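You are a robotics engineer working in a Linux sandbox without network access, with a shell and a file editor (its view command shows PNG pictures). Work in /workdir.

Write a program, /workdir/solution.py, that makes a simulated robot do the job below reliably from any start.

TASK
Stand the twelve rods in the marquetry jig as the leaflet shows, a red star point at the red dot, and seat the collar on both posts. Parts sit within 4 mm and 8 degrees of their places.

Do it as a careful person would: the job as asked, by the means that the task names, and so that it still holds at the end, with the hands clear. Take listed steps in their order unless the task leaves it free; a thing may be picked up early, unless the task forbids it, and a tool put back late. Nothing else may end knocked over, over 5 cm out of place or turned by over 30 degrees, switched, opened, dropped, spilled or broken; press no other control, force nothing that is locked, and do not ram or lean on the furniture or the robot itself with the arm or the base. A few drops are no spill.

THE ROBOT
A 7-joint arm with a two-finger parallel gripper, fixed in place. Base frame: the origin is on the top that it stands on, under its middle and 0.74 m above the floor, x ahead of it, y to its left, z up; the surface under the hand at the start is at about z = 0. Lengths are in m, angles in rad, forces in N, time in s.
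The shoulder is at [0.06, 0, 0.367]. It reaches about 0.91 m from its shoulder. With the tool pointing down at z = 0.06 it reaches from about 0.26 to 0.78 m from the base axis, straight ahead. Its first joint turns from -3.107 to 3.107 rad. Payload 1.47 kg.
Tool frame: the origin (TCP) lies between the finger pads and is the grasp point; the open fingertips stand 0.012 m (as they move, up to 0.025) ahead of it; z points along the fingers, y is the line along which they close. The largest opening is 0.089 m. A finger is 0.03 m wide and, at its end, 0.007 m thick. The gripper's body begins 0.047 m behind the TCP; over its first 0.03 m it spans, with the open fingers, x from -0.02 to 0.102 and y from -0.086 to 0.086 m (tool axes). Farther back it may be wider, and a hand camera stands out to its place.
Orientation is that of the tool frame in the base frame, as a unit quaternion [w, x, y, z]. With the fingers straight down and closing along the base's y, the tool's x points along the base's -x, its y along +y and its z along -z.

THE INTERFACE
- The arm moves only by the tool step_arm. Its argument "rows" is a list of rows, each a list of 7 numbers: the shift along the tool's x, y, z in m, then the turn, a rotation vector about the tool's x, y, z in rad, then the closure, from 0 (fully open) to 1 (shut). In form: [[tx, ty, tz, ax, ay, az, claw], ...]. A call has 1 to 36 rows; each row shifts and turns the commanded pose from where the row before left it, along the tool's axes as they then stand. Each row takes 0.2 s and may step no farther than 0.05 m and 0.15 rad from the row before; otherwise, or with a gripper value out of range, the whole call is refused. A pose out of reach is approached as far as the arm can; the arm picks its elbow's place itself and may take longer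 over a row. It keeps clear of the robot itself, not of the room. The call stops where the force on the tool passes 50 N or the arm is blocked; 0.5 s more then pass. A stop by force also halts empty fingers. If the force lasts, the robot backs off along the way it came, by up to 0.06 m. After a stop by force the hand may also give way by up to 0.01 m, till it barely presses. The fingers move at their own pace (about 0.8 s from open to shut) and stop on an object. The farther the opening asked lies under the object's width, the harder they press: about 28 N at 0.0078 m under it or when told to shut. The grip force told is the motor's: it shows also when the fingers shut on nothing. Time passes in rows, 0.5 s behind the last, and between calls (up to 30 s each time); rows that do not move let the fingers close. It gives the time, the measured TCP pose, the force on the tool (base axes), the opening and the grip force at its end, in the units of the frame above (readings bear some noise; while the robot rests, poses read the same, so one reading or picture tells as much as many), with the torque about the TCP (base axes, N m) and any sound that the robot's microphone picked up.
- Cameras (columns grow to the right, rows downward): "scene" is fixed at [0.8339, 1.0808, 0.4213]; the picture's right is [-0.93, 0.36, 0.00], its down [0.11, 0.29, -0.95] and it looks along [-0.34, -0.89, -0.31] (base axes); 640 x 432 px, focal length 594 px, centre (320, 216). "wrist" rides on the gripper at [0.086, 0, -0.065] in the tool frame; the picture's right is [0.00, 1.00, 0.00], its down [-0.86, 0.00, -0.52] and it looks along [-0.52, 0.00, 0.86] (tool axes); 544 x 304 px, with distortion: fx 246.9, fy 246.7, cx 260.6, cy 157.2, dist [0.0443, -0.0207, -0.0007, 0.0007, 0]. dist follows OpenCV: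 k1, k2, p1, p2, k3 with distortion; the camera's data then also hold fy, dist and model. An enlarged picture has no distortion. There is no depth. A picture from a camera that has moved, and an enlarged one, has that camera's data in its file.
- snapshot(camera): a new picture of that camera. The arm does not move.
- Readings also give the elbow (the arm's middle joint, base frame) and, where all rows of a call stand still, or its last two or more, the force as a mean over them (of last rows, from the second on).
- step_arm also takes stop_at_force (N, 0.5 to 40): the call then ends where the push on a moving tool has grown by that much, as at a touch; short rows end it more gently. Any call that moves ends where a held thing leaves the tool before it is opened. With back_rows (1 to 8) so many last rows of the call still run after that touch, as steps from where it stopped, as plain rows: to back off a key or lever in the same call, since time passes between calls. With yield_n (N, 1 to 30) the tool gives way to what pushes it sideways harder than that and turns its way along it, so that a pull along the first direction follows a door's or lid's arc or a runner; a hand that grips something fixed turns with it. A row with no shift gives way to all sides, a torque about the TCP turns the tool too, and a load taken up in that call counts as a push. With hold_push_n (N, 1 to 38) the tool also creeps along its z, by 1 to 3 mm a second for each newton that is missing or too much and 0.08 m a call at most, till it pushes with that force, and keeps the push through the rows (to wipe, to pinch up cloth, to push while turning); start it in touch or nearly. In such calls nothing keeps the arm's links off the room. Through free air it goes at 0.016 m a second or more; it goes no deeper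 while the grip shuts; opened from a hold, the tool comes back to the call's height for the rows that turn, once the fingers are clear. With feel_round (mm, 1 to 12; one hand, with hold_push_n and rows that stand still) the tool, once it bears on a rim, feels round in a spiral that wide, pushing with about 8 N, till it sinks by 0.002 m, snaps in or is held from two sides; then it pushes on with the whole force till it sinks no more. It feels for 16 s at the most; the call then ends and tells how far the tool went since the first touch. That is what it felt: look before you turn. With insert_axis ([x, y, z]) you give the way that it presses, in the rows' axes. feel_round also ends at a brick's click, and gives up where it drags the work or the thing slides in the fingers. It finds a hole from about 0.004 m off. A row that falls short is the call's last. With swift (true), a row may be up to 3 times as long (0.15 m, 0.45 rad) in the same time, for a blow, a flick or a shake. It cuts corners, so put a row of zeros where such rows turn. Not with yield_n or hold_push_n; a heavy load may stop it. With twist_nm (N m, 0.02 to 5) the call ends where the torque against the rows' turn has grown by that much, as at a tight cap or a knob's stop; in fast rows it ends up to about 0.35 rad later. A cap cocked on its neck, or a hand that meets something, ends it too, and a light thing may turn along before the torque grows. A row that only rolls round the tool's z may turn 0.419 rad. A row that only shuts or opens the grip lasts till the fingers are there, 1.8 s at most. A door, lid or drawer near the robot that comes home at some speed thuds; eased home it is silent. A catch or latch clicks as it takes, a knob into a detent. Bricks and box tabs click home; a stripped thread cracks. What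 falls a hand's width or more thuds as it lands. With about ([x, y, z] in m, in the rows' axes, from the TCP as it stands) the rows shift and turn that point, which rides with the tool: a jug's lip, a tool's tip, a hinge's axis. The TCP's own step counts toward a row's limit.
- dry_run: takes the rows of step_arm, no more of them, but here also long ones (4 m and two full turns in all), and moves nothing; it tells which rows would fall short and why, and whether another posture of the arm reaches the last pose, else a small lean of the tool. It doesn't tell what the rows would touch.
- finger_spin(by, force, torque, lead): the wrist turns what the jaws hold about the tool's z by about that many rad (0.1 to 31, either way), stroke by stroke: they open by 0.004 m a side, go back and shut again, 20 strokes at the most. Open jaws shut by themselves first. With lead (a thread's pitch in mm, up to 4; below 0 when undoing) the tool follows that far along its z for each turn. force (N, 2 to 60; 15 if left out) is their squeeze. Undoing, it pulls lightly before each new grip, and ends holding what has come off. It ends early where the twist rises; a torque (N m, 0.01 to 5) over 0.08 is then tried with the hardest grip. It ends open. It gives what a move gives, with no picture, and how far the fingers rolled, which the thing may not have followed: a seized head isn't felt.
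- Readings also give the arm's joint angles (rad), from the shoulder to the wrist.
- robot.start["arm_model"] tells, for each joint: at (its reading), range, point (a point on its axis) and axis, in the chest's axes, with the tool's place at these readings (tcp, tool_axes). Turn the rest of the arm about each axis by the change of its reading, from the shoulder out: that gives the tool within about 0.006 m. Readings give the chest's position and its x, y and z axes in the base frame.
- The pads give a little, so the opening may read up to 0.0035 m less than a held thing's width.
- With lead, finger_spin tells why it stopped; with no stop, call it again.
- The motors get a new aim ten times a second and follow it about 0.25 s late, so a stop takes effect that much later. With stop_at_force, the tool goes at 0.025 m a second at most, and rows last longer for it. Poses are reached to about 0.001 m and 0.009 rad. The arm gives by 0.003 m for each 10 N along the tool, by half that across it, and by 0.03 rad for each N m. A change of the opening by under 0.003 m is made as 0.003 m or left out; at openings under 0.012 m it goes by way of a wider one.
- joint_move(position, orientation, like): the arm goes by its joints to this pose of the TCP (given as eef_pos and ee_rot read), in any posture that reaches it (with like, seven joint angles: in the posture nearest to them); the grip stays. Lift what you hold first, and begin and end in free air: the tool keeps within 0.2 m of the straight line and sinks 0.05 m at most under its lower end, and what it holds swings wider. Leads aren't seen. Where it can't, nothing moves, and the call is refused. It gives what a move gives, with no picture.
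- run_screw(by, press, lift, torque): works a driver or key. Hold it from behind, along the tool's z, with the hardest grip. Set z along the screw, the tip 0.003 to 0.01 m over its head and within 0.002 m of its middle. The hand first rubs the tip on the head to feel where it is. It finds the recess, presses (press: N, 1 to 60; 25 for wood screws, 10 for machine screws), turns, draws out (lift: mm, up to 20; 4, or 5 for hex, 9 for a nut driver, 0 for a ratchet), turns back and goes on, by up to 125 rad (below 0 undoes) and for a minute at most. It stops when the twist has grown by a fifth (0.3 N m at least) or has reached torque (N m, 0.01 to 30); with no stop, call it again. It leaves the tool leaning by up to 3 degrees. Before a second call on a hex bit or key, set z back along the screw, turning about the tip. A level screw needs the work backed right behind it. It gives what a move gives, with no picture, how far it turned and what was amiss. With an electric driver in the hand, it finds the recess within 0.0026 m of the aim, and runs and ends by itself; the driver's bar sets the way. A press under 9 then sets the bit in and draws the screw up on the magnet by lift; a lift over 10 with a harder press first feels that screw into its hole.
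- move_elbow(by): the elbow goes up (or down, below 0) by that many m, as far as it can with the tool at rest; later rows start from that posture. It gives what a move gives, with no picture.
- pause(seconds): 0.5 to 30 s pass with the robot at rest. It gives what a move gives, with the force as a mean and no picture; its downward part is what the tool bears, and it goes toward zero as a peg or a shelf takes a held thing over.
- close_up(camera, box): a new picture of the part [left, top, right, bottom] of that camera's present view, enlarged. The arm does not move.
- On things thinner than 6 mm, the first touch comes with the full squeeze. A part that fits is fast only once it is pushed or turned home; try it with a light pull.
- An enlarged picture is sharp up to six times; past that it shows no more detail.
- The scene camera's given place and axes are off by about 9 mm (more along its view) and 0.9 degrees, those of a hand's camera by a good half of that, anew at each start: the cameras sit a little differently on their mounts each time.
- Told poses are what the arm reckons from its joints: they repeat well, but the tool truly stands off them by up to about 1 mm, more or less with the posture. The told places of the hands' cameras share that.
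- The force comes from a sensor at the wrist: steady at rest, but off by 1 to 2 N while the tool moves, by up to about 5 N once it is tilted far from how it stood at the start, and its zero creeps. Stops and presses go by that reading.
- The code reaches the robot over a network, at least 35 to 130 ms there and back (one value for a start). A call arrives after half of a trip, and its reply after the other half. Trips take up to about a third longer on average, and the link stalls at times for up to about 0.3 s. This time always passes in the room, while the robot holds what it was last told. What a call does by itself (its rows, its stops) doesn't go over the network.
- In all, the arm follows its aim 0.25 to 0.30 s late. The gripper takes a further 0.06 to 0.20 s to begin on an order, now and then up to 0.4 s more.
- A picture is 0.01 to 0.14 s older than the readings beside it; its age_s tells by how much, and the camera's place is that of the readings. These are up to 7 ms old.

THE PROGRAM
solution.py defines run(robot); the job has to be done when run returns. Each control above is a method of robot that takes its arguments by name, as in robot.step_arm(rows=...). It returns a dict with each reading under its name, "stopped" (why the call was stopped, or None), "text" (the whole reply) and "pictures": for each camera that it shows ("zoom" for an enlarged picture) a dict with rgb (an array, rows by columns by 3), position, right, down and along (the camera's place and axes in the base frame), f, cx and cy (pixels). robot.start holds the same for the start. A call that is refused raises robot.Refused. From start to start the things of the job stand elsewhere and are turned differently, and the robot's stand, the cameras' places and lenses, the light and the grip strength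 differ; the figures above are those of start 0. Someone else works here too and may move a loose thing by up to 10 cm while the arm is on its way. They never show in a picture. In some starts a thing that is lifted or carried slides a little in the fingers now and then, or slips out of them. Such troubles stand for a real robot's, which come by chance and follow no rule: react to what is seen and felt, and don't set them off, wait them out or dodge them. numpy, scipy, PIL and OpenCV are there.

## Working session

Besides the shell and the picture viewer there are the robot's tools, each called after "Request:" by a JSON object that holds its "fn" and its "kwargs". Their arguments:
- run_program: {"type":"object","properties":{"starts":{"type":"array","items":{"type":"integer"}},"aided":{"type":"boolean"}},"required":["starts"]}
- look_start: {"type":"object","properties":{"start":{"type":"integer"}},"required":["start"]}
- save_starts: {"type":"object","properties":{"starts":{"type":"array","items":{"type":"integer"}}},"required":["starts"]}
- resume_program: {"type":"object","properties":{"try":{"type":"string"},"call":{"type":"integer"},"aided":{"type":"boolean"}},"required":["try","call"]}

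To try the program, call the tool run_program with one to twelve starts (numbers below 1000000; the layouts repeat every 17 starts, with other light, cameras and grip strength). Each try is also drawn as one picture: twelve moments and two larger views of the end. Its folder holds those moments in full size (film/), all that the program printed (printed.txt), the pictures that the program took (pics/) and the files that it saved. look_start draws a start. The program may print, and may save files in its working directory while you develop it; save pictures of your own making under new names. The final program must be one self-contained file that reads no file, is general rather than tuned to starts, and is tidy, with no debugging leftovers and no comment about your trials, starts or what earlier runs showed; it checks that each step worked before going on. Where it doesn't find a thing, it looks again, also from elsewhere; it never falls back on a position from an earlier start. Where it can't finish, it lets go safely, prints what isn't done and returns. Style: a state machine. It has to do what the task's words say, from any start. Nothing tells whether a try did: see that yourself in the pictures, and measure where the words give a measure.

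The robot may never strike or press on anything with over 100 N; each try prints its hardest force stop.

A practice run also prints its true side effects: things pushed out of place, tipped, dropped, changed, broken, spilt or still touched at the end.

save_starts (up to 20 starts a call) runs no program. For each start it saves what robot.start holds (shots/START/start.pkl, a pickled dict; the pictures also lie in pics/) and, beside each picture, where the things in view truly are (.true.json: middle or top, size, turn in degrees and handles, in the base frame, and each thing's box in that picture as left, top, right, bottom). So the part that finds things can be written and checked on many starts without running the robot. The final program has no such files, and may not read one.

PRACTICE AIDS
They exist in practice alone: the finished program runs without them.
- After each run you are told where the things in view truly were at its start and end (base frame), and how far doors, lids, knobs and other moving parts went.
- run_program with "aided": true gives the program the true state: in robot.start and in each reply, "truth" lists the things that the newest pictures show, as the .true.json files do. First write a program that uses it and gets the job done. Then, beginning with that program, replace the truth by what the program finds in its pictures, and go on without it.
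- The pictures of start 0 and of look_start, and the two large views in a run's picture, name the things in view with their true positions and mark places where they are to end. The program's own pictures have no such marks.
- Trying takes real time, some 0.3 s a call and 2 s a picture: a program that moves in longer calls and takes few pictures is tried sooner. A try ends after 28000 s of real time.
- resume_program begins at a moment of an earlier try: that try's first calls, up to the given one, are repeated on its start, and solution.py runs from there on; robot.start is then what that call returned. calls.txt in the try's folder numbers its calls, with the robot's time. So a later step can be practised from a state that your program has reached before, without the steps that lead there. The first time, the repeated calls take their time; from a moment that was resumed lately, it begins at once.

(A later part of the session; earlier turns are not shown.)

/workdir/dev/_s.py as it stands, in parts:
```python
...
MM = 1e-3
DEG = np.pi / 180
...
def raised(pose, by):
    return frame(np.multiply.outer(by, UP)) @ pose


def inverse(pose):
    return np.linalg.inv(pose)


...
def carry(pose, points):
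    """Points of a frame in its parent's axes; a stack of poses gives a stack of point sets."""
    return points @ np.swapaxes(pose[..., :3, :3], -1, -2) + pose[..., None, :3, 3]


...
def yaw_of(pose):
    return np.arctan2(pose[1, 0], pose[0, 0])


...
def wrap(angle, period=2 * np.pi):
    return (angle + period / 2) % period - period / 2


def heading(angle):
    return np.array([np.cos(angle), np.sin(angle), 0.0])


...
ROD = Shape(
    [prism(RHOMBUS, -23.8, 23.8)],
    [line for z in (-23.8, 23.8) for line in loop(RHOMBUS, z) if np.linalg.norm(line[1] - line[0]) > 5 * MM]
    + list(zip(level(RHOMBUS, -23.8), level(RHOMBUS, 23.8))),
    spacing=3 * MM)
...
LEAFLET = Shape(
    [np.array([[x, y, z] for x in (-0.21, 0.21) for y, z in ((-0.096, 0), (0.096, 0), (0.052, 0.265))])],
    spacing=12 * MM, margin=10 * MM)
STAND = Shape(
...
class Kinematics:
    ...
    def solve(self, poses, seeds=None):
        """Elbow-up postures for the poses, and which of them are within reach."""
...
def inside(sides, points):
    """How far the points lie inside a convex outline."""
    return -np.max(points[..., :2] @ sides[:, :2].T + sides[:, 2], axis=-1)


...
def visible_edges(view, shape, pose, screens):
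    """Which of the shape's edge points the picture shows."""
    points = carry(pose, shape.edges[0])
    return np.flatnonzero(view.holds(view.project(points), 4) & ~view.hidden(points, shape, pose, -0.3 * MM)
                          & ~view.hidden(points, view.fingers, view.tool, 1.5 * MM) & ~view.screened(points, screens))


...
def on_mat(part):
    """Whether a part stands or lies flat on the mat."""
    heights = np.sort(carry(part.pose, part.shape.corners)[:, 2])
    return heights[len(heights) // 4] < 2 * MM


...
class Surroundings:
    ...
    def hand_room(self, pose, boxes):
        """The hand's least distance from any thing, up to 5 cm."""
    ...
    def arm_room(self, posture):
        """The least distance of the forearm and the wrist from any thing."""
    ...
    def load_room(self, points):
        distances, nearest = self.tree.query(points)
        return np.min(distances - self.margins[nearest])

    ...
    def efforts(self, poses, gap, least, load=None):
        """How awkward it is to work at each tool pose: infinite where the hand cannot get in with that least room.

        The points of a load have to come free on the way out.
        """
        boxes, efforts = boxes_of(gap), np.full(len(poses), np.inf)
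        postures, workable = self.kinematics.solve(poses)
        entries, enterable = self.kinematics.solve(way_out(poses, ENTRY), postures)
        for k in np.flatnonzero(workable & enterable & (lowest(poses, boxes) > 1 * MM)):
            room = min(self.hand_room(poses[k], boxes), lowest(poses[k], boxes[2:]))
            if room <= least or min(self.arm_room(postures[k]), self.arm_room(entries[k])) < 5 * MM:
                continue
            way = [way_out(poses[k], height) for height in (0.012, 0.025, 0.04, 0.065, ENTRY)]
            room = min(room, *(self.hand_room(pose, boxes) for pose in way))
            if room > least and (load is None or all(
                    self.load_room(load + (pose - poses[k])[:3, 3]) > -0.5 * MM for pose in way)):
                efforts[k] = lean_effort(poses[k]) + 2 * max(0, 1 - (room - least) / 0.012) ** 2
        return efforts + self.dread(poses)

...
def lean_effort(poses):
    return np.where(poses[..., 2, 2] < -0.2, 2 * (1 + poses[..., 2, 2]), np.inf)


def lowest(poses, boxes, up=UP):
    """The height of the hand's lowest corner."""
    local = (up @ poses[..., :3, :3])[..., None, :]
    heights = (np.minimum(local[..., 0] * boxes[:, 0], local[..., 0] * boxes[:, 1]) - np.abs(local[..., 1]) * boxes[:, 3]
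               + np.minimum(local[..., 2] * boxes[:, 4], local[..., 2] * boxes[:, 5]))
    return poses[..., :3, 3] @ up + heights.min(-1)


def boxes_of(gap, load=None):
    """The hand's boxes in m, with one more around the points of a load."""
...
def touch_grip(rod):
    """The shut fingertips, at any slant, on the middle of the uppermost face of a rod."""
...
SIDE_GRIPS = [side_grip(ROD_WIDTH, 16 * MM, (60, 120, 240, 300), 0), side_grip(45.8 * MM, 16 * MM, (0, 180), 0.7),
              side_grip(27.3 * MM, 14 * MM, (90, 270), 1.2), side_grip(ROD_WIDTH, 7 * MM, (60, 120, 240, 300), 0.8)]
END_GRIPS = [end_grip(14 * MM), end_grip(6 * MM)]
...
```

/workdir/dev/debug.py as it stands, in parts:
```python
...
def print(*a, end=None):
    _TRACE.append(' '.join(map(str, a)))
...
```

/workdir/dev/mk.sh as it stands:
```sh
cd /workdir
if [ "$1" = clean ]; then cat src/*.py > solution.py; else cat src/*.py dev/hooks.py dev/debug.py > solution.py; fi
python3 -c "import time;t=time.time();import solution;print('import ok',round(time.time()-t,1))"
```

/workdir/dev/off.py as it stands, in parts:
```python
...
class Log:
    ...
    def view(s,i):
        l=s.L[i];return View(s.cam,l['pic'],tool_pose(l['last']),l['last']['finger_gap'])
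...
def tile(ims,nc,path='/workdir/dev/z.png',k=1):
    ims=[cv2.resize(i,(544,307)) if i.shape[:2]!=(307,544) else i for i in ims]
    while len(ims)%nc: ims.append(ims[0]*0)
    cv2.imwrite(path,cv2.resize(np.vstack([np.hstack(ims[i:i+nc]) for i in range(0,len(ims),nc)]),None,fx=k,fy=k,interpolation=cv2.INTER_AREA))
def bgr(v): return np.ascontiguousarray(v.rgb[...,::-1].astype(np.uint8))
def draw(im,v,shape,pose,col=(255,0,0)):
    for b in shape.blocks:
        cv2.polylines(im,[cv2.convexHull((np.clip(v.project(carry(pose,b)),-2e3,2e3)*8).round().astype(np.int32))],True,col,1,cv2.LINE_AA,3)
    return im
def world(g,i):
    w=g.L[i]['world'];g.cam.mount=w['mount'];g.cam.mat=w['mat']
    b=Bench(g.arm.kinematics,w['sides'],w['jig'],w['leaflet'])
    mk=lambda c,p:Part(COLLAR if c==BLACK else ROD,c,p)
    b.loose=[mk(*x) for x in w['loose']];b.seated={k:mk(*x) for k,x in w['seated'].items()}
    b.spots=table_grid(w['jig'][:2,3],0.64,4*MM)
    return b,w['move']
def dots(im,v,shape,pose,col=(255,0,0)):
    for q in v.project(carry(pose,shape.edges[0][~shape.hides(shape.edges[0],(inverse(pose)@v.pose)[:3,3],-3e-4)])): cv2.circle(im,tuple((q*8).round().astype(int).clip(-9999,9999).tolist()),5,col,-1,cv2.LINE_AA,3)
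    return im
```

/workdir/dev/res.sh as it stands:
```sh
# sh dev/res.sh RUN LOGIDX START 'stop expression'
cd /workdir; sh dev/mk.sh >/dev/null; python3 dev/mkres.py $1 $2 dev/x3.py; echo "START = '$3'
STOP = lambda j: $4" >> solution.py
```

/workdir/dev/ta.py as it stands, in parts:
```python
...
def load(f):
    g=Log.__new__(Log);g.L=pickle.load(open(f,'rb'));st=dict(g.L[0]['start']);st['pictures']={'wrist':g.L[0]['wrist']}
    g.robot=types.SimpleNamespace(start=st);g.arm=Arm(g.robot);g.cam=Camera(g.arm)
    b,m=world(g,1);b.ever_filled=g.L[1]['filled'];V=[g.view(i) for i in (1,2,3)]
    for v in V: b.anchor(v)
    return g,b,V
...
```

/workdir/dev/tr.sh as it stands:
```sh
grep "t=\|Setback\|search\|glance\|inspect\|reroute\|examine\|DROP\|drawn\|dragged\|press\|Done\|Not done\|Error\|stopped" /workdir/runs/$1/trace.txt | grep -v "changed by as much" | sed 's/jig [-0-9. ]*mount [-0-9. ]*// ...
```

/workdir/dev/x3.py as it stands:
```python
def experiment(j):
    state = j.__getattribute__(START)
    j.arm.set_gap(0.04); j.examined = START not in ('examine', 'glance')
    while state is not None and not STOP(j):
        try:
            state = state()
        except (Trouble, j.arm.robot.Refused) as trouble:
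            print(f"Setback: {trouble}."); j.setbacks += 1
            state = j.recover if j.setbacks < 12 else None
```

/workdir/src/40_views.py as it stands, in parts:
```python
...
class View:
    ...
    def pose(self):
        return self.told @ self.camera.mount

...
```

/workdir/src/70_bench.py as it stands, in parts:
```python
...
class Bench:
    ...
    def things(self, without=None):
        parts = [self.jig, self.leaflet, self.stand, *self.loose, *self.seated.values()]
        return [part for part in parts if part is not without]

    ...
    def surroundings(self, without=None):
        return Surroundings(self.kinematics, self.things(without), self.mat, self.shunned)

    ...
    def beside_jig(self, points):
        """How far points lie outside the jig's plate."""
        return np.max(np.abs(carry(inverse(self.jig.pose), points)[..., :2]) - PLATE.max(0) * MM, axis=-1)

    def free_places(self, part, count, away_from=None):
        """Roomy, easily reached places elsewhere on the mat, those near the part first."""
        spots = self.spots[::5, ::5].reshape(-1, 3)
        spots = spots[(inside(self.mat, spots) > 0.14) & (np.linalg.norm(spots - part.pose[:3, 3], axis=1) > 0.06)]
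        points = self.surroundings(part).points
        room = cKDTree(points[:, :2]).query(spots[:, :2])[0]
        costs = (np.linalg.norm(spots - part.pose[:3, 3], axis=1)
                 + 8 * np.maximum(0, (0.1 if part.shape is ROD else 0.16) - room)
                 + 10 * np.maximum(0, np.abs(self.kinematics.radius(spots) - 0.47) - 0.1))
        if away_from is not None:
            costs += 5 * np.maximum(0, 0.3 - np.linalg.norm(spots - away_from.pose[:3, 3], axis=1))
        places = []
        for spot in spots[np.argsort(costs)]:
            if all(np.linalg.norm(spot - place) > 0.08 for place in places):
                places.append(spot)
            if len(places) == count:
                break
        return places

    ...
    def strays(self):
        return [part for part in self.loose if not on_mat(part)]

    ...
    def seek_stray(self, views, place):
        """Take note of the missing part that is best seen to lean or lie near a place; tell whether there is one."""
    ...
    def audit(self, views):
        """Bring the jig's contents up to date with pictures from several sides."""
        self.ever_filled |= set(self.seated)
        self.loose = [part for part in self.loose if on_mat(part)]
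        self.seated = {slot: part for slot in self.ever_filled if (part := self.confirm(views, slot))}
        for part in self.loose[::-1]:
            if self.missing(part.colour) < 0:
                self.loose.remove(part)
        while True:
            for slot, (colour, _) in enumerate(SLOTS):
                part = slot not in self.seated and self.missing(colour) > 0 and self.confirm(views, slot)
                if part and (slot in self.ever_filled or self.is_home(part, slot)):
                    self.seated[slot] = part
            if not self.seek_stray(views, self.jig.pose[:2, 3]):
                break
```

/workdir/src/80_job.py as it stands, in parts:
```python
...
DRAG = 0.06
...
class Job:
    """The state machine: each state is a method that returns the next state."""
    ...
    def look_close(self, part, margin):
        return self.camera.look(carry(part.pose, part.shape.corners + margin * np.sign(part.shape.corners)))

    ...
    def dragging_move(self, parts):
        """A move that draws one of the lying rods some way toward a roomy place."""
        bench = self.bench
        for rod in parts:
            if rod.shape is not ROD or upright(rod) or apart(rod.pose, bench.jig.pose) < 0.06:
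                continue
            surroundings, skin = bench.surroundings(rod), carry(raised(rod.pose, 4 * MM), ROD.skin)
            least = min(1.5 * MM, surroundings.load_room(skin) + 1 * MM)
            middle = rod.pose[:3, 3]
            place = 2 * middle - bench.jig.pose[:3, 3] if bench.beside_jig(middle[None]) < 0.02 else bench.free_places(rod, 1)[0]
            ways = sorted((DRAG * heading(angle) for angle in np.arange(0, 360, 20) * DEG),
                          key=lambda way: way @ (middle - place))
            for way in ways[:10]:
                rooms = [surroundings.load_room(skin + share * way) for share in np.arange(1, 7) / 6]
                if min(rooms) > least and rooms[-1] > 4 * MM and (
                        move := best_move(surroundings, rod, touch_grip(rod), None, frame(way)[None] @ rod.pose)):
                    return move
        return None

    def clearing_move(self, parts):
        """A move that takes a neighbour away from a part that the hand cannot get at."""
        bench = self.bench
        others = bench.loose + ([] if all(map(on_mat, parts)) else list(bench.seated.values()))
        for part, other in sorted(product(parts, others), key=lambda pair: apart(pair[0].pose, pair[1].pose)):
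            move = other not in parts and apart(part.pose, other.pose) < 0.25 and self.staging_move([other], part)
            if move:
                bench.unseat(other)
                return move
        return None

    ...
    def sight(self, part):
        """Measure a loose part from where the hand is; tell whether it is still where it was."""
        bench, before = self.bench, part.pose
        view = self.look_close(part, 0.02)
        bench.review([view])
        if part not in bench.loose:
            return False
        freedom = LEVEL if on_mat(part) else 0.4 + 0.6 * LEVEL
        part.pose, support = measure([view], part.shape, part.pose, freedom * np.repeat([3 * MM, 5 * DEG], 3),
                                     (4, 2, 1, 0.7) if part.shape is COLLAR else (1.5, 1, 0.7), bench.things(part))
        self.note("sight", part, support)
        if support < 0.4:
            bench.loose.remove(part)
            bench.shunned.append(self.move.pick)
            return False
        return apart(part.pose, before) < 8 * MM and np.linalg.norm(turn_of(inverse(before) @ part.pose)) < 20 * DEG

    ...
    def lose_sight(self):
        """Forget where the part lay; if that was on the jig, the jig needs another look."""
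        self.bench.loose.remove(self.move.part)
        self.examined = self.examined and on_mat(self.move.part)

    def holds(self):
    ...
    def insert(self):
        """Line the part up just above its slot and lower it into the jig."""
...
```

Request:
{"fn": "resume_program", "kwargs": {"try": "040_start22", "call": 537, "aided": true}}

```text
start 22: the program ran to its end; ended at 1660 s after 563 calls; force stops 0; side effects: none; picture: runs/041_start22/film.png
truly, at the start (base frame, m): red marquetry rod middle [0.245, 0.531, 0.025], turned 168.0 degrees; yellow marquetry rod middle [0.174, 0.109, 0.025], turned -83.0 degrees; red marquetry rod middle [0.268, 0.619, 0.025], turned 83.0 degrees; yellow marquetry rod middle [0.173, 0.668, 0.025], turned -122.0 degrees; red marquetry rod middle [0.24, 0.217, 0.025], turned -50.0 degrees; yellow marquetry rod middle [0.284, 0.077, 0.025], turned -139.0 degrees; brown marquetry rod middle [0.124, 0.524, 0.025], turned -122.0 degrees; brown marquetry rod middle [0.313, 0.548, 0.025], turned 70.0 degrees; brown marquetry rod middle [0.358, 0.726, 0.025], turned -147.0 degrees; brown marquetry rod middle [0.101, 0.356, 0.025], turned 121.0 degrees; brown marquetry rod middle [0.335, 0.172, 0.025], turned -79.0 degrees; clamping collar middle [0.489, 0.073, 0.007], turned -100.0 degrees; leaflet middle [0.576, 0.425, 0.133], turned -84.0 degrees
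truly, at the end (base frame, m): red marquetry rod middle [0.471, 0.405, 0.025], turned 123.0 degrees; yellow marquetry rod middle [0.174, 0.109, 0.025], turned -83.0 degrees; red marquetry rod middle [0.268, 0.619, 0.025], turned 83.0 degrees; yellow marquetry rod middle [0.173, 0.668, 0.025], turned -122.0 degrees; red marquetry rod middle [0.025, 0.571, 0.025], turned 30.0 degrees; yellow marquetry rod middle [0.284, 0.077, 0.025], turned -139.0 degrees; brown marquetry rod middle [0.026, 0.45, 0.025], turned -150.0 degrees; brown marquetry rod middle [0.205, 0.55, 0.025], turned -150.0 degrees; brown marquetry rod middle [0.229, 0.328, 0.037], turned -60.0 degrees; brown marquetry rod middle [0.087, 0.371, 0.025], turned -151.0 degrees; brown marquetry rod middle [0.126, 0.43, 0.025], turned -150.0 degrees; brown marquetry rod middle [0.107, 0.51, 0.025], turned -150.0 degrees; clamping collar middle [0.489, 0.073, 0.007], turned -100.0 degrees; leaflet middle [0.576, 0.425, 0.133], turned -84.0 degrees
Setback: no brown rod is in sight and within reach.
Setback: no brown rod is in sight and within reach.
{'] t=': 6, 'caught': 0, 'search:': 8, 'inspect:': 15, 'examine:': 7, 'press:': 0, 'reroute:': 0, 'drawn': 0} real 680 s, cpu 147 s
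```

```bash
cd /workdir && sh dev/tr.sh 041_start22 170 | head -32; cd dev;  cat > t9.py <<'E'
from off import *
g=Log('041_start22');ims=[]
idx=[i for i,l in enumerate(g.L) if 'inspect' in l['tag']][:6];print(idx)
b,m=world(g,idx[-1]+1)
for i in idx:
    v=g.view(i);im=bgr(v);draw(im,v,LEAFLET,b.leaflet.pose)
    for p in b.strays(): dots(im,v,ROD,p.pose,(255,255,0))
    ims.append(im)
tile(ims,3)
E
python3 t9.py
```

```text
[43] search: missing [0, 1, 0, 0] seated 7 log 20
[49] inspect: missing [0, 1, 0, 0] seated 7 log 23
[55] inspect: missing [0, 0, 0, 0] seated 7 log 26 STRAY 0.471 0.406 0.026 tilt 53 | true-own 0.4 -1.0 -0.5 yaw -0.5 tilt 52
[55] t=845 slot None brown rod at 0.301 0.371 0.037 tilt 0 -> 0.085 0.370 0.025 w 27/41 lean 0/0 effort 1.7
[76] examine: missing [0, 1, 0, 0] seated 6 log 31
[117] search: missing [0, 1, 0, 0] seated 6 log 51
[123] inspect: missing [0, 1, 0, 0] seated 6 log 54
[130] inspect: missing [0, 0, 0, 0] seated 6 log 57 STRAY 0.471 0.406 0.026 tilt 55 | true-own 0.1 -1.1 -0.7 yaw -0.6 tilt 52
[130] t=969 slot None brown rod at 0.302 0.329 0.037 tilt 0 -> 0.105 0.510 0.025 w 24/40 lean 15/15 effort 0.3
[151] examine: missing [0, 1, 0, 0] seated 5 log 62
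[192] search: missing [0, 1, 0, 0] seated 5 log 82
[198] inspect: missing [0, 1, 0, 0] seated 5 log 85
[205] inspect: missing [0, 0, 0, 0] seated 5 log 88 STRAY 0.471 0.406 0.025 tilt 55 | true-own -0.0 -1.4 -0.0 yaw -0.5 tilt 52
[205] t=1093 slot None brown rod at 0.265 0.392 0.037 tilt 0 -> 0.205 0.550 0.025 w 24/31 lean 0/0 effort 1.8
[226] examine: missing [0, 1, 0, 0] seated 4 log 93
[267] search: missing [0, 1, 0, 0] seated 4 log 113
[273] inspect: missing [0, 1, 0, 0] seated 4 log 116
[279] inspect: missing [0, 0, 0, 0] seated 4 log 119 STRAY 0.471 0.406 0.025 tilt 55 | true-own -0.1 -1.1 -0.4 yaw -0.4 tilt 52
[279] t=1212 slot None brown rod at 0.265 0.308 0.037 tilt 0 -> 0.025 0.450 0.025 w 24/40 lean 0/0 effort 1.6
[300] examine: missing [0, 1, 0, 0] seated 3 log 124
[341] search: missing [0, 1, 0, 0] seated 3 log 144
[347] inspect: missing [0, 1, 0, 0] seated 3 log 147
[354] inspect: missing [0, 0, 0, 0] seated 3 log 150 STRAY 0.471 0.406 0.026 tilt 55 | true-own -0.2 -1.2 -0.6 yaw -0.5 tilt 52
[354] t=1333 slot None red rod at 0.241 0.350 0.037 tilt 0 -> 0.025 0.570 0.025 w 46/62 lean 0/0 effort 1.4
[376] examine: missing [0, 1, 0, 0] seated 2 log 155
[417] search: missing [0, 1, 0, 0] seated 2 log 175
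[423] inspect: missing [0, 1, 0, 0] seated 2 log 178
[430] inspect: missing [0, 0, 0, 0] seated 2 log 181 STRAY 0.471 0.406 0.026 tilt 55 | true-own -0.1 -1.1 -0.5 yaw -0.3 tilt 52
[430] t=1456 slot None brown rod at 0.229 0.371 0.037 tilt 0 -> 0.125 0.430 0.025 w 24/40 lean 0/0 effort 0.1
[450] examine: missing [0, 1, 0, 0] seated 1 log 186
[491] search: missing [0, 1, 0, 0] seated 1 log 206
[497] inspect: missing [0, 1, 0, 0] seated 1 log 209
[21, 22, 23, 24, 25, 26]
```

View /workdir/dev/z.png

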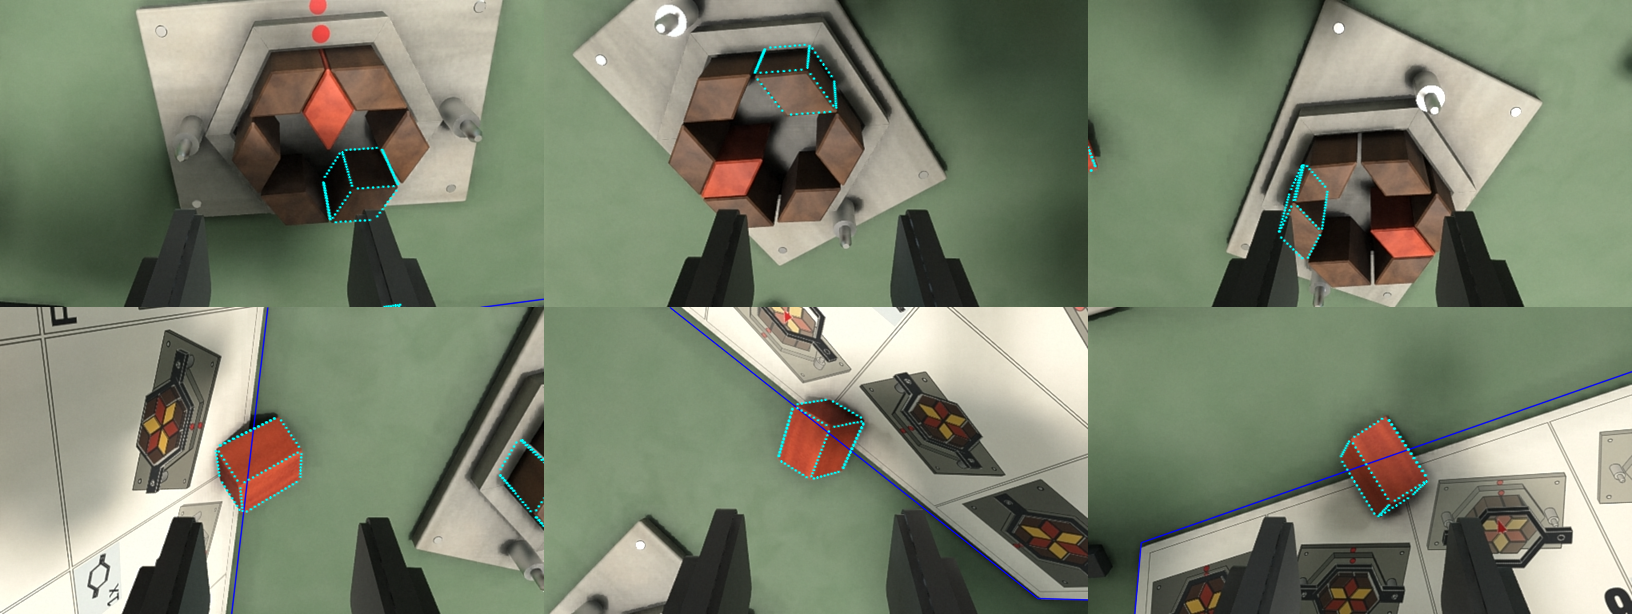

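```bash
cd /workdir && python3 - <<'E'
import sys;sys.path.insert(0,'dev');from ed import *
sub(P,'''        postures, workable = self.kinematics.solve(poses)
''','''        tightest = None if load is None else min(-0.5 * MM, self.load_room(load))
        postures, workable = self.kinematics.solve(poses)
''')
sub(P,'> -0.5 * MM for pose in way)):','> tightest for pose in way)):')
sub(J,'''        others = bench.loose + ([] if all(map(on_mat, parts)) else list(bench.seated.values()))
''','''        others = bench.loose + (list(bench.seated.values()) if any(map(bench.on_jig, parts)) else [])
''')
sub(J,'''place = 2 * middle - bench.jig.pose[:3, 3] if bench.beside_jig(middle[None]) < 0.02 else bench.free_places(rod, 1)[0]''','''place = 2 * middle - bench.jig.pose[:3, 3] if bench.on_jig(rod) else bench.free_places(rod, 1)[0]''')
sub(J,'''        self.examined = self.examined and on_mat(self.move.part)
''','''        self.examined = self.examined and not self.bench.on_jig(self.move.part)
''')
sub(B,'''    def free_places(self''','''    def on_jig(self, part):
        """Whether a part rests on the jig, wholly or with one side."""
        return not on_mat(part) and self.beside_jig(carry(part.pose, part.shape.corners)).min() < 5 * MM

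    def free_places(self''')
sub(B,'''        self.loose = [part for part in self.loose if on_mat(part)]
''','''        self.loose = [part for part in self.loose if not self.on_jig(part)]
''')
E
sh dev/res.sh 040_start22 125 choose 'len(j.bench.seated) >= 9 or SPY.n > 250'
```

```text
resume at call 537 537:look_at/look_from_three_sides/examine
```

Request:
{"fn": "resume_program", "kwargs": {"try": "040_start22", "call": 537, "aided": true}}

```text
start 22: the program ran to its end; ended at 927 s after 114 calls; force stops 0; side effects: none; picture: runs/042_start22/film.png
truly, at the start (base frame, m): red marquetry rod middle [0.245, 0.531, 0.025], turned 168.0 degrees; yellow marquetry rod middle [0.174, 0.109, 0.025], turned -83.0 degrees; red marquetry rod middle [0.268, 0.619, 0.025], turned 83.0 degrees; yellow marquetry rod middle [0.173, 0.668, 0.025], turned -122.0 degrees; red marquetry rod middle [0.24, 0.217, 0.025], turned -50.0 degrees; yellow marquetry rod middle [0.284, 0.077, 0.025], turned -139.0 degrees; brown marquetry rod middle [0.124, 0.524, 0.025], turned -122.0 degrees; brown marquetry rod middle [0.313, 0.548, 0.025], turned 70.0 degrees; brown marquetry rod middle [0.358, 0.726, 0.025], turned -147.0 degrees; brown marquetry rod middle [0.101, 0.356, 0.025], turned 121.0 degrees; brown marquetry rod middle [0.335, 0.172, 0.025], turned -79.0 degrees; clamping collar middle [0.489, 0.073, 0.007], turned -100.0 degrees; leaflet middle [0.576, 0.425, 0.133], turned -84.0 degrees
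truly, at the end (base frame, m): red marquetry rod middle [0.471, 0.405, 0.025], turned 123.0 degrees; yellow marquetry rod middle [0.174, 0.109, 0.025], turned -83.0 degrees; red marquetry rod middle [0.268, 0.619, 0.025], turned 83.0 degrees; yellow marquetry rod middle [0.173, 0.668, 0.025], turned -122.0 degrees; red marquetry rod middle [0.24, 0.35, 0.037], turned 0.0 degrees; yellow marquetry rod middle [0.284, 0.077, 0.025], turned -139.0 degrees; brown marquetry rod middle [0.266, 0.31, 0.037], turned -2.0 degrees; brown marquetry rod middle [0.265, 0.392, 0.037], turned -180.0 degrees; brown marquetry rod middle [0.228, 0.329, 0.037], turned -60.0 degrees; brown marquetry rod middle [0.302, 0.37, 0.037], turned 121.0 degrees; brown marquetry rod middle [0.229, 0.371, 0.037], turned -121.0 degrees; brown marquetry rod middle [0.302, 0.33, 0.037], turned 61.0 degrees; clamping collar middle [0.489, 0.073, 0.007], turned -100.0 degrees; leaflet middle [0.576, 0.425, 0.133], turned -84.0 degrees
Setback: no red rod is in sight and within reach.
Setback: no red rod is in sight and within reach.
{'] t=': 0, 'caught': 0, 'search:': 2, 'inspect:': 3, 'examine:': 1, 'press:': 0, 'reroute:': 0, 'drawn': 0} real 97 s, cpu 25 s
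```

```bash
cd /workdir && sh dev/tr.sh 042_start22 170 | head -32
```

```text
[43] search: missing [0, 1, 0, 0] seated 7 log 20
[49] inspect: missing [0, 1, 0, 0] seated 7 log 23
[55] inspect: missing [0, 0, 0, 0] seated 7 log 26 STRAY 0.471 0.406 0.026 tilt 55 | true-own -0.0 -1.2 -0.9 yaw -0.3 tilt 52
Setback: no red rod is in sight and within reach.
[60] glance: missing [0, 1, 0, 0] seated 7 log 28
[66] examine: missing [0, 1, 0, 0] seated 7 log 31
[107] search: missing [0, 1, 0, 0] seated 7 log 51
[114] inspect: missing [0, 0, 0, 0] seated 7 log 54 STRAY 0.471 0.406 0.026 tilt 55 | true-own 0.1 -1.2 -1.0 yaw -0.5 tilt 52
Setback: no red rod is in sight and within reach.
```

```bash
cd /workdir/dev; cat > t7.py <<'E'
from off import *
g=Log('042_start22')
b,m=world(g,26);b.spots[inside(b.mat,b.spots)<0.015]=np.nan
V=[g.view(i) for i in (24,25,26)];b.seek_stray(V,(0.461,0.398))
rod=b.strays()[0];j=Job.__new__(Job);j.bench=b;j.kinematics=b.kinematics
pickle.dump(rod.pose,open('/tmp/rod.pkl','wb'))
S=b.surroundings(rod);skin=carry(raised(rod.pose,4*MM),ROD.skin)
print('in leaflet',(inverse(b.leaflet.pose)@rod.pose)[:3,[3,2]].T,'room',S.load_room(skin),S.load_room(carry(rod.pose,ROD.skin)), 'place',b.free_places(rod,1), b.on_jig(rod))
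for h in (0.012,0.025,0.04): print(h,S.load_room(carry(raised(rod.pose,h),ROD.skin)))
for a in range(0,360,20):
    way=DRAG*heading(a*DEG)
    rooms=np.array([S.load_room(skin+s*way) for s in np.arange(1,7)/6])*1e3
    print(a,rooms,round(way@(rod.pose[:3,3]-b.free_places(rod,1)[0]),3))
for grip in [*SIDE_GRIPS,*END_GRIPS,touch_grip(rod)]:
    picks=rod.pose@grip.grasps;bx=boxes_of(grip.opening)
    ok=(lowest(picks,bx)>1*MM)&(lowest(picks,bx[2:])>4*MM)&np.isfinite(lean_effort(picks))
    rooms=np.array([S.hand_room(p,bx) for p in picks[ok]])
    q,r=b.kinematics.solve(picks[ok])
    arm=np.array([S.arm_room(x) for x in q])
    print(grip.width,ok.sum(),np.sort(rooms)[::-1][:5]*1e3,((rooms>2*MM)&r).sum(),((rooms>2*MM)&r&(arm>5*MM)).sum(),np.isfinite(S.efforts(picks[ok],grip.opening,2*MM)).sum(),np.isfinite(S.efforts(picks[ok],grip.opening,2*MM,carry(rod.pose,ROD.skin))).sum())
E
python3 t7.py
```

```text
in leaflet [[ 0.006 -0.103  0.026]
 [ 0.269 -0.776 -0.571]] room -0.00882133105364115 -0.008530564934898656 place [array([0.405, 0.41 , 0.   ])] False
0.012 -0.004606941952319661
0.025 0.0003761390953761837
0.04 0.007539671811720531
0 [-8.978 -9.21  -9.252 -8.94  -7.025 -4.269] 0.004
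20 [-9.147 -8.721 -9.754 -8.922 -8.149 -1.666] 0.004
40 [-9.189 -9.363 -8.538 -8.461 -8.285 -6.497] 0.003
60 [-9.026 -9.002 -8.938 -8.215 -8.752 -8.999] 0.002
80 [-9.099 -9.089 -9.538 -9.048 -8.448 -8.915] 0.0
100 [-9.292 -9.258 -8.76  -6.954 -7.487 -6.82 ] -0.001
120 [-6.308 -3.284  0.352  3.535  7.06  10.299] -0.002
140 [-4.261  1.871  7.672 13.658 19.514 25.842] -0.003
160 [-2.217  5.413 13.228 20.867 28.937 36.595] -0.004
180 [-1.304  7.335 15.947 24.611 33.309 41.74 ] -0.004
200 [-1.471  7.033 15.472 23.768 32.504 40.83 ] -0.004
220 [-2.625  4.464 11.82  19.026 26.445 33.876] -0.003
240 [-4.973  0.675  5.729 10.902 16.065 21.515] -0.002
260 [-6.795 -5.063 -2.545  0.192  2.624  5.16 ] -0.0
280 [-8.959 -8.937 -9.402 -9.468 -9.472 -9.174] 0.001
300 [-9.094 -8.64  -9.181 -8.992 -8.849 -9.133] 0.002
320 [-9.667 -8.522 -9.149 -8.465 -8.214 -8.621] 0.003
340 [-9.237 -9.027 -9.516 -9.147 -9.595 -3.65 ] 0.004
0.02366 152 [ -4.964  -5.776  -7.268  -7.513 -10.   ] 0 0 0 0
0.0458 144 [ 0.    -2.382 -3.767 -6.416 -6.911] 0 0 0 0
0.0273 41 [-10. -10. -10. -10. -10.] 0 0 0 0
0.02366 180 [-4.523 -5.266 -6.154 -6.769 -7.472] 0 0 0 0
0.05 30 [ 0.237  0.237 -0.927 -0.927 -1.142] 0 0 0 0
0.05 34 [ 0.248  0.248 -0.359 -0.359 -2.04 ] 0 0 0 0
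0 216 [-1.414 -1.414 -1.597 -1.597 -1.946] 0 0 0 0
```

```bash
cd /workdir/dev; cat > t11.py <<'E'
from off import *
for r in sorted(glob.glob('../runs/03[029]_*')+glob.glob('../runs/040*')+glob.glob('../runs/024*')):
    f=r+'/log00.pkl'
    try: L=pickle.load(open(f,'rb'))
    except Exception as e: continue
    T=[t for l in L[1:] for t in (l.get('truth') or []) if 'leaf' in t['name']];W=[l['world'] for l in L[1:] if l.get('world')]
    if T and W:
        p=W[-1]['leaflet'];t=T[0];d=carry(inverse(p),np.array([t['centre']]))[0]
        print(r[-11:],d[:2]*1e3,'%.1f'%(wrap(t['yaw']*DEG-yaw_of(p),np.pi)/DEG),t.get('size'))
E
python3 t11.py
```

```text
024_start13 [1.683 6.096] 1.0 [0.42, 0.193, 0.265]
024_start15 [-1.843  9.034] 0.0 [0.42, 0.193, 0.265]
/024_start3 [-3.083  6.595] 0.0 [0.42, 0.193, 0.265]
/024_start4 [1.486 1.338] -0.0 [0.42, 0.193, 0.265]
030_start11 [-0.185  6.4  ] 0.0 [0.42, 0.193, 0.265]
030_start12 [1. 6.] 0.0 [0.42, 0.193, 0.265]
/030_start7 [-2.342  6.286] 0.0 [0.42, 0.193, 0.265]
/030_start8 [1.266 8.509] -1.0 [0.42, 0.193, 0.265]
/030_start9 [3.536 4.95 ] 0.0 [0.42, 0.193, 0.265]
032_start14 [1.315 5.681] -1.0 [0.42, 0.193, 0.265]
032_start16 [-0.14   7.999] 0.0 [0.42, 0.193, 0.265]
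032_start18 [0.049 2.828] -2.0 [0.42, 0.193, 0.265]
032_start23 [-3.748  7.345] 0.0 [0.42, 0.193, 0.265]
/032_start5 [-1.132  7.192] -1.0 [0.42, 0.193, 0.265]
/032_start9 [3.536 4.95 ] 0.0 [0.42, 0.193, 0.265]
039_start19 [-1.  3.] 0.0 [0.42, 0.193, 0.265]
039_start21 [1.187 9.143] -0.0 [0.42, 0.193, 0.265]
039_start32 [3.173 4.892] -1.0 [0.42, 0.193, 0.265]
040_start20 [0.148 2.825] 1.0 [0.42, 0.193, 0.265]
040_start21 [1.187 9.143] -0.0 [0.42, 0.193, 0.265]
040_start22 [0.487 3.97 ] -1.0 [0.42, 0.193, 0.265]
040_start25 [2.01 6.4 ] -1.0 [0.42, 0.193, 0.265]
```

```bash
cd /workdir && python3 - <<'E'
import sys;sys.path.insert(0,'dev');from ed import *
sub(SH,'spacing=12 * MM, margin=10 * MM)','spacing=12 * MM, margin=5 * MM)')
E
sh dev/res.sh 040_start22 125 choose 'len(j.bench.seated) >= 9 or SPY.n > 250'
```

```text
resume at call 537 537:look_at/look_from_three_sides/examine
```

Request:
{"fn": "resume_program", "kwargs": {"try": "040_start22", "call": 537, "aided": true}}

```text
start 22: the program ran to its end; ended at 1345 s after 253 calls; force stops 0; side effects: none; picture: runs/043_start22/film.png
truly, at the start (base frame, m): red marquetry rod middle [0.245, 0.531, 0.025], turned 168.0 degrees; yellow marquetry rod middle [0.174, 0.109, 0.025], turned -83.0 degrees; red marquetry rod middle [0.268, 0.619, 0.025], turned 83.0 degrees; yellow marquetry rod middle [0.173, 0.668, 0.025], turned -122.0 degrees; red marquetry rod middle [0.24, 0.217, 0.025], turned -50.0 degrees; yellow marquetry rod middle [0.284, 0.077, 0.025], turned -139.0 degrees; brown marquetry rod middle [0.124, 0.524, 0.025], turned -122.0 degrees; brown marquetry rod middle [0.313, 0.548, 0.025], turned 70.0 degrees; brown marquetry rod middle [0.358, 0.726, 0.025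], turned -147.0 degrees; brown marquetry rod middle [0.101, 0.356, 0.025], turned 121.0 degrees; brown marquetry rod middle [0.335, 0.172, 0.025], turned -79.0 degrees; clamping collar middle [0.489, 0.073, 0.007], turned -100.0 degrees; leaflet middle [0.576, 0.425, 0.133], turned -84.0 degrees
truly, at the end (base frame, m): red marquetry rod middle [0.471, 0.405, 0.025], turned 123.0 degrees; yellow marquetry rod middle [0.174, 0.109, 0.025], turned -83.0 degrees; red marquetry rod middle [0.268, 0.619, 0.025], turned 83.0 degrees; yellow marquetry rod middle [0.173, 0.668, 0.025], turned -122.0 degrees; red marquetry rod middle [0.24, 0.35, 0.037], turned 0.0 degrees; yellow marquetry rod middle [0.284, 0.077, 0.025], turned -139.0 degrees; brown marquetry rod middle [0.266, 0.31, 0.037], turned -2.0 degrees; brown marquetry rod middle [0.265, 0.392, 0.037], turned -180.0 degrees; brown marquetry rod middle [0.228, 0.329, 0.037], turned -60.0 degrees; brown marquetry rod middle [0.302, 0.37, 0.037], turned 121.0 degrees; brown marquetry rod middle [0.229, 0.371, 0.037], turned -121.0 degrees; brown marquetry rod middle [0.302, 0.33, 0.037], turned 61.0 degrees; clamping collar middle [0.489, 0.073, 0.007], turned -100.0 degrees; leaflet middle [0.576, 0.425, 0.133], turned -84.0 degrees

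{'] t=': 18, 'caught': 0, 'search:': 1, 'inspect:': 20, 'examine:': 0, 'press:': 0, 'reroute:': 0, 'drawn': 0} real 452 s, cpu 195 s
```

```bash
cd /workdir && sh dev/tr.sh 043_start22 170 | head -32
```

```text
[43] search: missing [0, 1, 0, 0] seated 7 log 20
[49] inspect: missing [0, 1, 0, 0] seated 7 log 23
[55] inspect: missing [0, 0, 0, 0] seated 7 log 26 STRAY 0.471 0.406 0.026 tilt 55 | true-own -0.1 -1.2 -0.7 yaw -0.4 tilt 52
[55] t=844 slot None red rod at 0.471 0.406 0.026 tilt 55 -> 0.411 0.406 0.026 w 0/0 lean 63/63 effort 4.2
[64] inspect: missing [0, 0, 0, 0] seated 7 log 30 STRAY 0.471 0.406 0.026 tilt 55 | true-own 0.1 -1.0 -0.7 yaw -0.3 tilt 52
[64] t=869 slot None red rod at 0.471 0.406 0.026 tilt 55 -> 0.411 0.406 0.026 w 0/0 lean 63/63 effort 4.6
[77] inspect: missing [0, 0, 0, 0] seated 7 log 34 STRAY 0.471 0.406 0.026 tilt 55 | true-own -0.2 -1.3 -0.7 yaw -0.5 tilt 52
[77] t=899 slot None red rod at 0.471 0.406 0.026 tilt 55 -> 0.411 0.406 0.026 w 0/0 lean 63/63 effort 6.2
[86] inspect: missing [0, 0, 0, 0] seated 7 log 38 STRAY 0.471 0.406 0.026 tilt 55 | true-own -0.2 -1.2 -0.6 yaw -0.5 tilt 52
[86] t=924 slot None red rod at 0.471 0.406 0.026 tilt 55 -> 0.411 0.406 0.026 w 0/0 lean 63/63 effort 6.6
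[99] inspect: missing [0, 0, 0, 0] seated 7 log 42 STRAY 0.471 0.406 0.025 tilt 55 | true-own -0.2 -1.2 -0.5 yaw -0.3 tilt 52
[99] t=954 slot None red rod at 0.471 0.406 0.025 tilt 55 -> 0.411 0.406 0.025 w 0/0 lean 63/63 effort 8.2
[108] inspect: missing [0, 0, 0, 0] seated 7 log 46 STRAY 0.471 0.406 0.026 tilt 55 | true-own -0.2 -1.2 -0.6 yaw -0.5 tilt 52
[108] t=979 slot None red rod at 0.471 0.406 0.026 tilt 55 -> 0.411 0.406 0.026 w 0/0 lean 63/63 effort 8.6
[121] inspect: missing [0, 0, 0, 0] seated 7 log 50 STRAY 0.471 0.406 0.026 tilt 55 | true-own -0.1 -1.3 -0.9 yaw -0.3 tilt 52
[121] t=1009 slot None red rod at 0.471 0.406 0.026 tilt 55 -> 0.411 0.406 0.026 w 0/0 lean 63/63 effort 10.2
[130] inspect: missing [0, 0, 0, 0] seated 7 log 54 STRAY 0.471 0.406 0.025 tilt 55 | true-own -0.3 -1.1 -0.3 yaw -0.4 tilt 52
[130] t=1034 slot None red rod at 0.471 0.406 0.025 tilt 55 -> 0.411 0.406 0.025 w 0/0 lean 63/63 effort 10.7
[143] inspect: missing [0, 0, 0, 0] seated 7 log 58 STRAY 0.471 0.406 0.026 tilt 55 | true-own -0.2 -1.0 -0.6 yaw -0.6 tilt 52
[143] t=1066 slot None red rod at 0.471 0.406 0.026 tilt 55 -> 0.411 0.406 0.026 w 0/0 lean 63/63 effort 12.2
[152] inspect: missing [0, 0, 0, 0] seated 7 log 62 STRAY 0.471 0.406 0.026 tilt 55 | true-own -0.1 -1.1 -0.7 yaw -0.3 tilt 52
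[152] t=1091 slot None red rod at 0.471 0.406 0.026 tilt 55 -> 0.411 0.406 0.026 w 0/0 lean 63/63 effort 12.6
[165] inspect: missing [0, 0, 0, 0] seated 7 log 66 STRAY 0.471 0.406 0.026 tilt 55 | true-own -0.0 -1.2 -0.6 yaw -0.5 tilt 52
[165] t=1120 slot None red rod at 0.471 0.406 0.026 tilt 55 -> 0.411 0.406 0.026 w 0/0 lean 63/63 effort 14.2
[174] inspect: missing [0, 0, 0, 0] seated 7 log 70 STRAY 0.471 0.406 0.025 tilt 55 | true-own -0.1 -1.5 -0.2 yaw -1.1 tilt 52
[174] t=1146 slot None red rod at 0.471 0.406 0.025 tilt 55 -> 0.411 0.406 0.025 w 0/0 lean 63/63 effort 14.7
[187] inspect: missing [0, 0, 0, 0] seated 7 log 74 STRAY 0.471 0.406 0.026 tilt 55 | true-own -0.1 -1.3 -0.6 yaw -0.5 tilt 52
[187] t=1176 slot None red rod at 0.471 0.406 0.026 tilt 55 -> 0.411 0.406 0.026 w 0/0 lean 63/63 effort 16.2
[196] inspect: missing [0, 0, 0, 0] seated 7 log 78 STRAY 0.471 0.406 0.026 tilt 55 | true-own -0.1 -1.2 -0.8 yaw -0.5 tilt 52
[196] t=1202 slot None red rod at 0.471 0.406 0.026 tilt 55 -> 0.411 0.406 0.026 w 0/0 lean 63/63 effort 16.6
[209] inspect: missing [0, 0, 0, 0] seated 7 log 82 STRAY 0.471 0.406 0.025 tilt 55 | true-own -0.0 -1.3 -0.5 yaw -0.7 tilt 52
[209] t=1232 slot None red rod at 0.471 0.406 0.025 tilt 55 -> 0.411 0.406 0.025 w 0/0 lean 63/63 effort 18.2
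```

```bash
cd /workdir/dev; grep sight ../runs/043_start22/trace.txt | head -5; cat > t9.py <<'E'
from off import *
g=Log('043_start22');ims=[]
idx=[i for i,l in enumerate(g.L) if 'sight' in l['tag']][:3];print(idx)
for i in idx:
    b,m=world(g,i)
    v=g.view(i);im=bgr(v);draw(im,v,LEAFLET,b.leaflet.pose)
    for p in b.strays(): dots(im,v,ROD,p.pose,(255,255,0));print(len(visible_edges(v,ROD,p.pose,b.things(p))),len(visible_edges(v,ROD,p.pose,[])))
    ims.append(im)
tile(ims,3)
E
python3 t9.py
```

```text
   [58|27] sight sup 0.00 | true-own -0.1 -1.2 -0.7 yaw -0.4 tilt 52
   [69|31] sight sup 0.00 | true-own 0.1 -1.0 -0.7 yaw -0.3 tilt 52
   [80|35] sight sup 0.00 | true-own -0.2 -1.3 -0.7 yaw -0.5 tilt 52
   [91|39] sight sup 0.00 | true-own -0.2 -1.2 -0.6 yaw -0.5 tilt 52
   [102|43] sight sup 0.00 | true-own -0.2 -1.2 -0.5 yaw -0.3 tilt 52
[27, 31, 35]
0 0
0 0
0 0
```

View /workdir/dev/z.png

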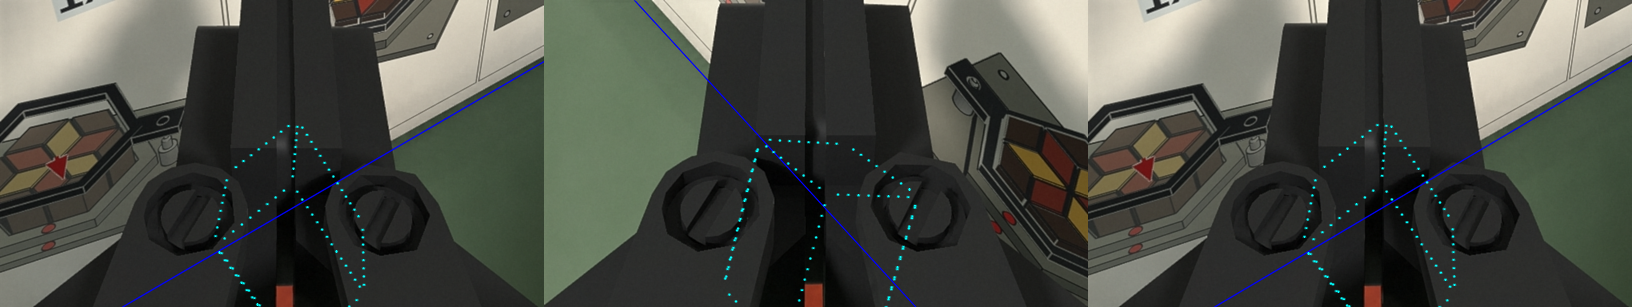

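```bash
cd /workdir && python3 - <<'E'
import sys;sys.path.insert(0,'dev');from ed import *
sub(J,'''        """Measure a loose part from where the hand is; tell whether it is still where it was."""
        bench, before = self.bench, part.pose
        view = self.look_close(part, 0.02)
''','''        """Measure a loose part, unless the fingers hide it; tell whether it is still where it was."""
        bench, before = self.bench, part.pose
        view = self.look_close(part, 0.02)
        if len(visible_edges(view, part.shape, part.pose, ())) < 20:
            return True
''')
E
sh dev/res.sh 040_start22 125 choose 'len(j.bench.seated) >= 9 or SPY.n > 250'
```

```text
resume at call 537 537:look_at/look_from_three_sides/examine
```

Request:
{"fn": "resume_program", "kwargs": {"try": "040_start22", "call": 537, "aided": true}}

```text
start 22: the program ran to its end; ended at 1244 s after 233 calls; force stops 0; side effects: none; picture: runs/044_start22/film.png
truly, at the start (base frame, m): red marquetry rod middle [0.245, 0.531, 0.025], turned 168.0 degrees; yellow marquetry rod middle [0.174, 0.109, 0.025], turned -83.0 degrees; red marquetry rod middle [0.268, 0.619, 0.025], turned 83.0 degrees; yellow marquetry rod middle [0.173, 0.668, 0.025], turned -122.0 degrees; red marquetry rod middle [0.24, 0.217, 0.025], turned -50.0 degrees; yellow marquetry rod middle [0.284, 0.077, 0.025], turned -139.0 degrees; brown marquetry rod middle [0.124, 0.524, 0.025], turned -122.0 degrees; brown marquetry rod middle [0.313, 0.548, 0.025], turned 70.0 degrees; brown marquetry rod middle [0.358, 0.726, 0.025], turned -147.0 degrees; brown marquetry rod middle [0.101, 0.356, 0.025], turned 121.0 degrees; brown marquetry rod middle [0.335, 0.172, 0.025], turned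 -79.0 degrees; clamping collar middle [0.489, 0.073, 0.007], turned -100.0 degrees; leaflet middle [0.576, 0.425, 0.133], turned -84.0 degrees
truly, at the end (base frame, m): red marquetry rod middle [0.444, 0.412, 0.012], turned 122.0 degrees; yellow marquetry rod middle [0.174, 0.109, 0.025], turned -83.0 degrees; red marquetry rod middle [0.268, 0.619, 0.025], turned 83.0 degrees; yellow marquetry rod middle [0.173, 0.668, 0.025], turned -122.0 degrees; red marquetry rod middle [0.24, 0.35, 0.037], turned 0.0 degrees; yellow marquetry rod middle [0.284, 0.077, 0.025], turned -139.0 degrees; brown marquetry rod middle [0.266, 0.31, 0.037], turned -2.0 degrees; brown marquetry rod middle [0.265, 0.392, 0.037], turned -180.0 degrees; brown marquetry rod middle [0.228, 0.329, 0.037], turned -60.0 degrees; brown marquetry rod middle [0.302, 0.37, 0.037], turned 121.0 degrees; brown marquetry rod middle [0.229, 0.371, 0.037], turned -121.0 degrees; brown marquetry rod middle [0.302, 0.33, 0.037], turned 61.0 degrees; clamping collar middle [0.489, 0.073, 0.007], turned -100.0 degrees; leaflet middle [0.576, 0.425, 0.133], turned -84.0 degrees
Setback: the fingertips did not land on the rod.
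Setback: the fingertips did not land on the rod.
Setback: the fingertips did not land on the rod.
Setback: the fingertips did not land on the rod.
Setback: the fingertips did not land on the rod.
Setback: the fingertips did not land on the rod.
Setback: the fingertips did not land on the rod.
Setback: the fingertips did not land on the rod.
{'] t=': 12, 'caught': 0, 'search:': 1, 'inspect:': 2, 'examine:': 0, 'press:': 0, 'reroute:': 0, 'drawn': 0} real 344 s, cpu 106 s
```

```bash
cd /workdir && sh dev/tr.sh 044_start22 150 | head -22; grep -h "dragged\|stopped" runs/044_start22/trace.txt | head
```

```text
[43] search: missing [0, 1, 0, 0] seated 7 log 20
[49] inspect: missing [0, 1, 0, 0] seated 7 log 23
[55] inspect: missing [0, 0, 0, 0] seated 7 log 26 STRAY 0.471 0.406 0.026 tilt 55 | true-own -0.0 -1.2 -0.9 yaw -0.7 tilt 52
[55] t=844 slot None red rod at 0.471 0.406 0.026 tilt 55 -> 0.411 0.406 0.026 w 0/0 lean 63/63 effort 4.1
Setback: the fingertips did not land on the rod.
[68] glance: missing [0, 0, 0, 0] seated 7 log 30 STRAY 0.471 0.406 0.026 tilt 55 | true-own -27.0 5.8 -13.9 yaw -1.7 tilt 90
[68] t=878 slot None red rod at 0.471 0.406 0.026 tilt 55 -> 0.411 0.406 0.026 w 0/0 lean 63/63 effort 4.5
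Setback: the fingertips did not land on the rod.
[86] glance: missing [0, 0, 0, 0] seated 7 log 34 STRAY 0.471 0.406 0.026 tilt 55 | true-own -27.0 5.8 -13.9 yaw -1.7 tilt 90
[86] t=916 slot None red rod at 0.471 0.406 0.026 tilt 55 -> 0.411 0.406 0.026 w 0/0 lean 63/63 effort 6.1
Setback: the fingertips did not land on the rod.
[99] glance: missing [0, 0, 0, 0] seated 7 log 38 STRAY 0.471 0.406 0.026 tilt 55 | true-own -27.0 5.8 -13.9 yaw -1.7 tilt 90
[99] t=947 slot None red rod at 0.471 0.406 0.026 tilt 55 -> 0.411 0.406 0.026 w 0/0 lean 63/63 effort 6.5
Setback: the fingertips did not land on the rod.
[117] glance: missing [0, 0, 0, 0] seated 7 log 42 STRAY 0.471 0.406 0.026 tilt 55 | true-own -27.0 5.8 -13.9 yaw -1.7 tilt 90
[117] t=984 slot None red rod at 0.471 0.406 0.026 tilt 55 -> 0.411 0.406 0.026 w 0/0 lean 63/63 effort 8.1
Setback: the fingertips did not land on the rod.
[130] glance: missing [0, 0, 0, 0] seated 7 log 46 STRAY 0.471 0.406 0.026 tilt 55 | true-own -27.0 5.8 -13.9 yaw -1.7 tilt 90
[130] t=1015 slot None red rod at 0.471 0.406 0.026 tilt 55 -> 0.411 0.406 0.026 w 0/0 lean 63/63 effort 8.5
Setback: the fingertips did not land on the rod.
[148] glance: missing [0, 0, 0, 0] seated 7 log 50 STRAY 0.471 0.406 0.026 tilt 55 | true-own -27.0 5.8 -13.9 yaw -1.7 tilt 90
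[148] t=1052 slot None red rod at 0.471 0.406 0.026 tilt 55 -> 0.411 0.406 0.026 w 0/0 lean 63/63 effort 10.1
```

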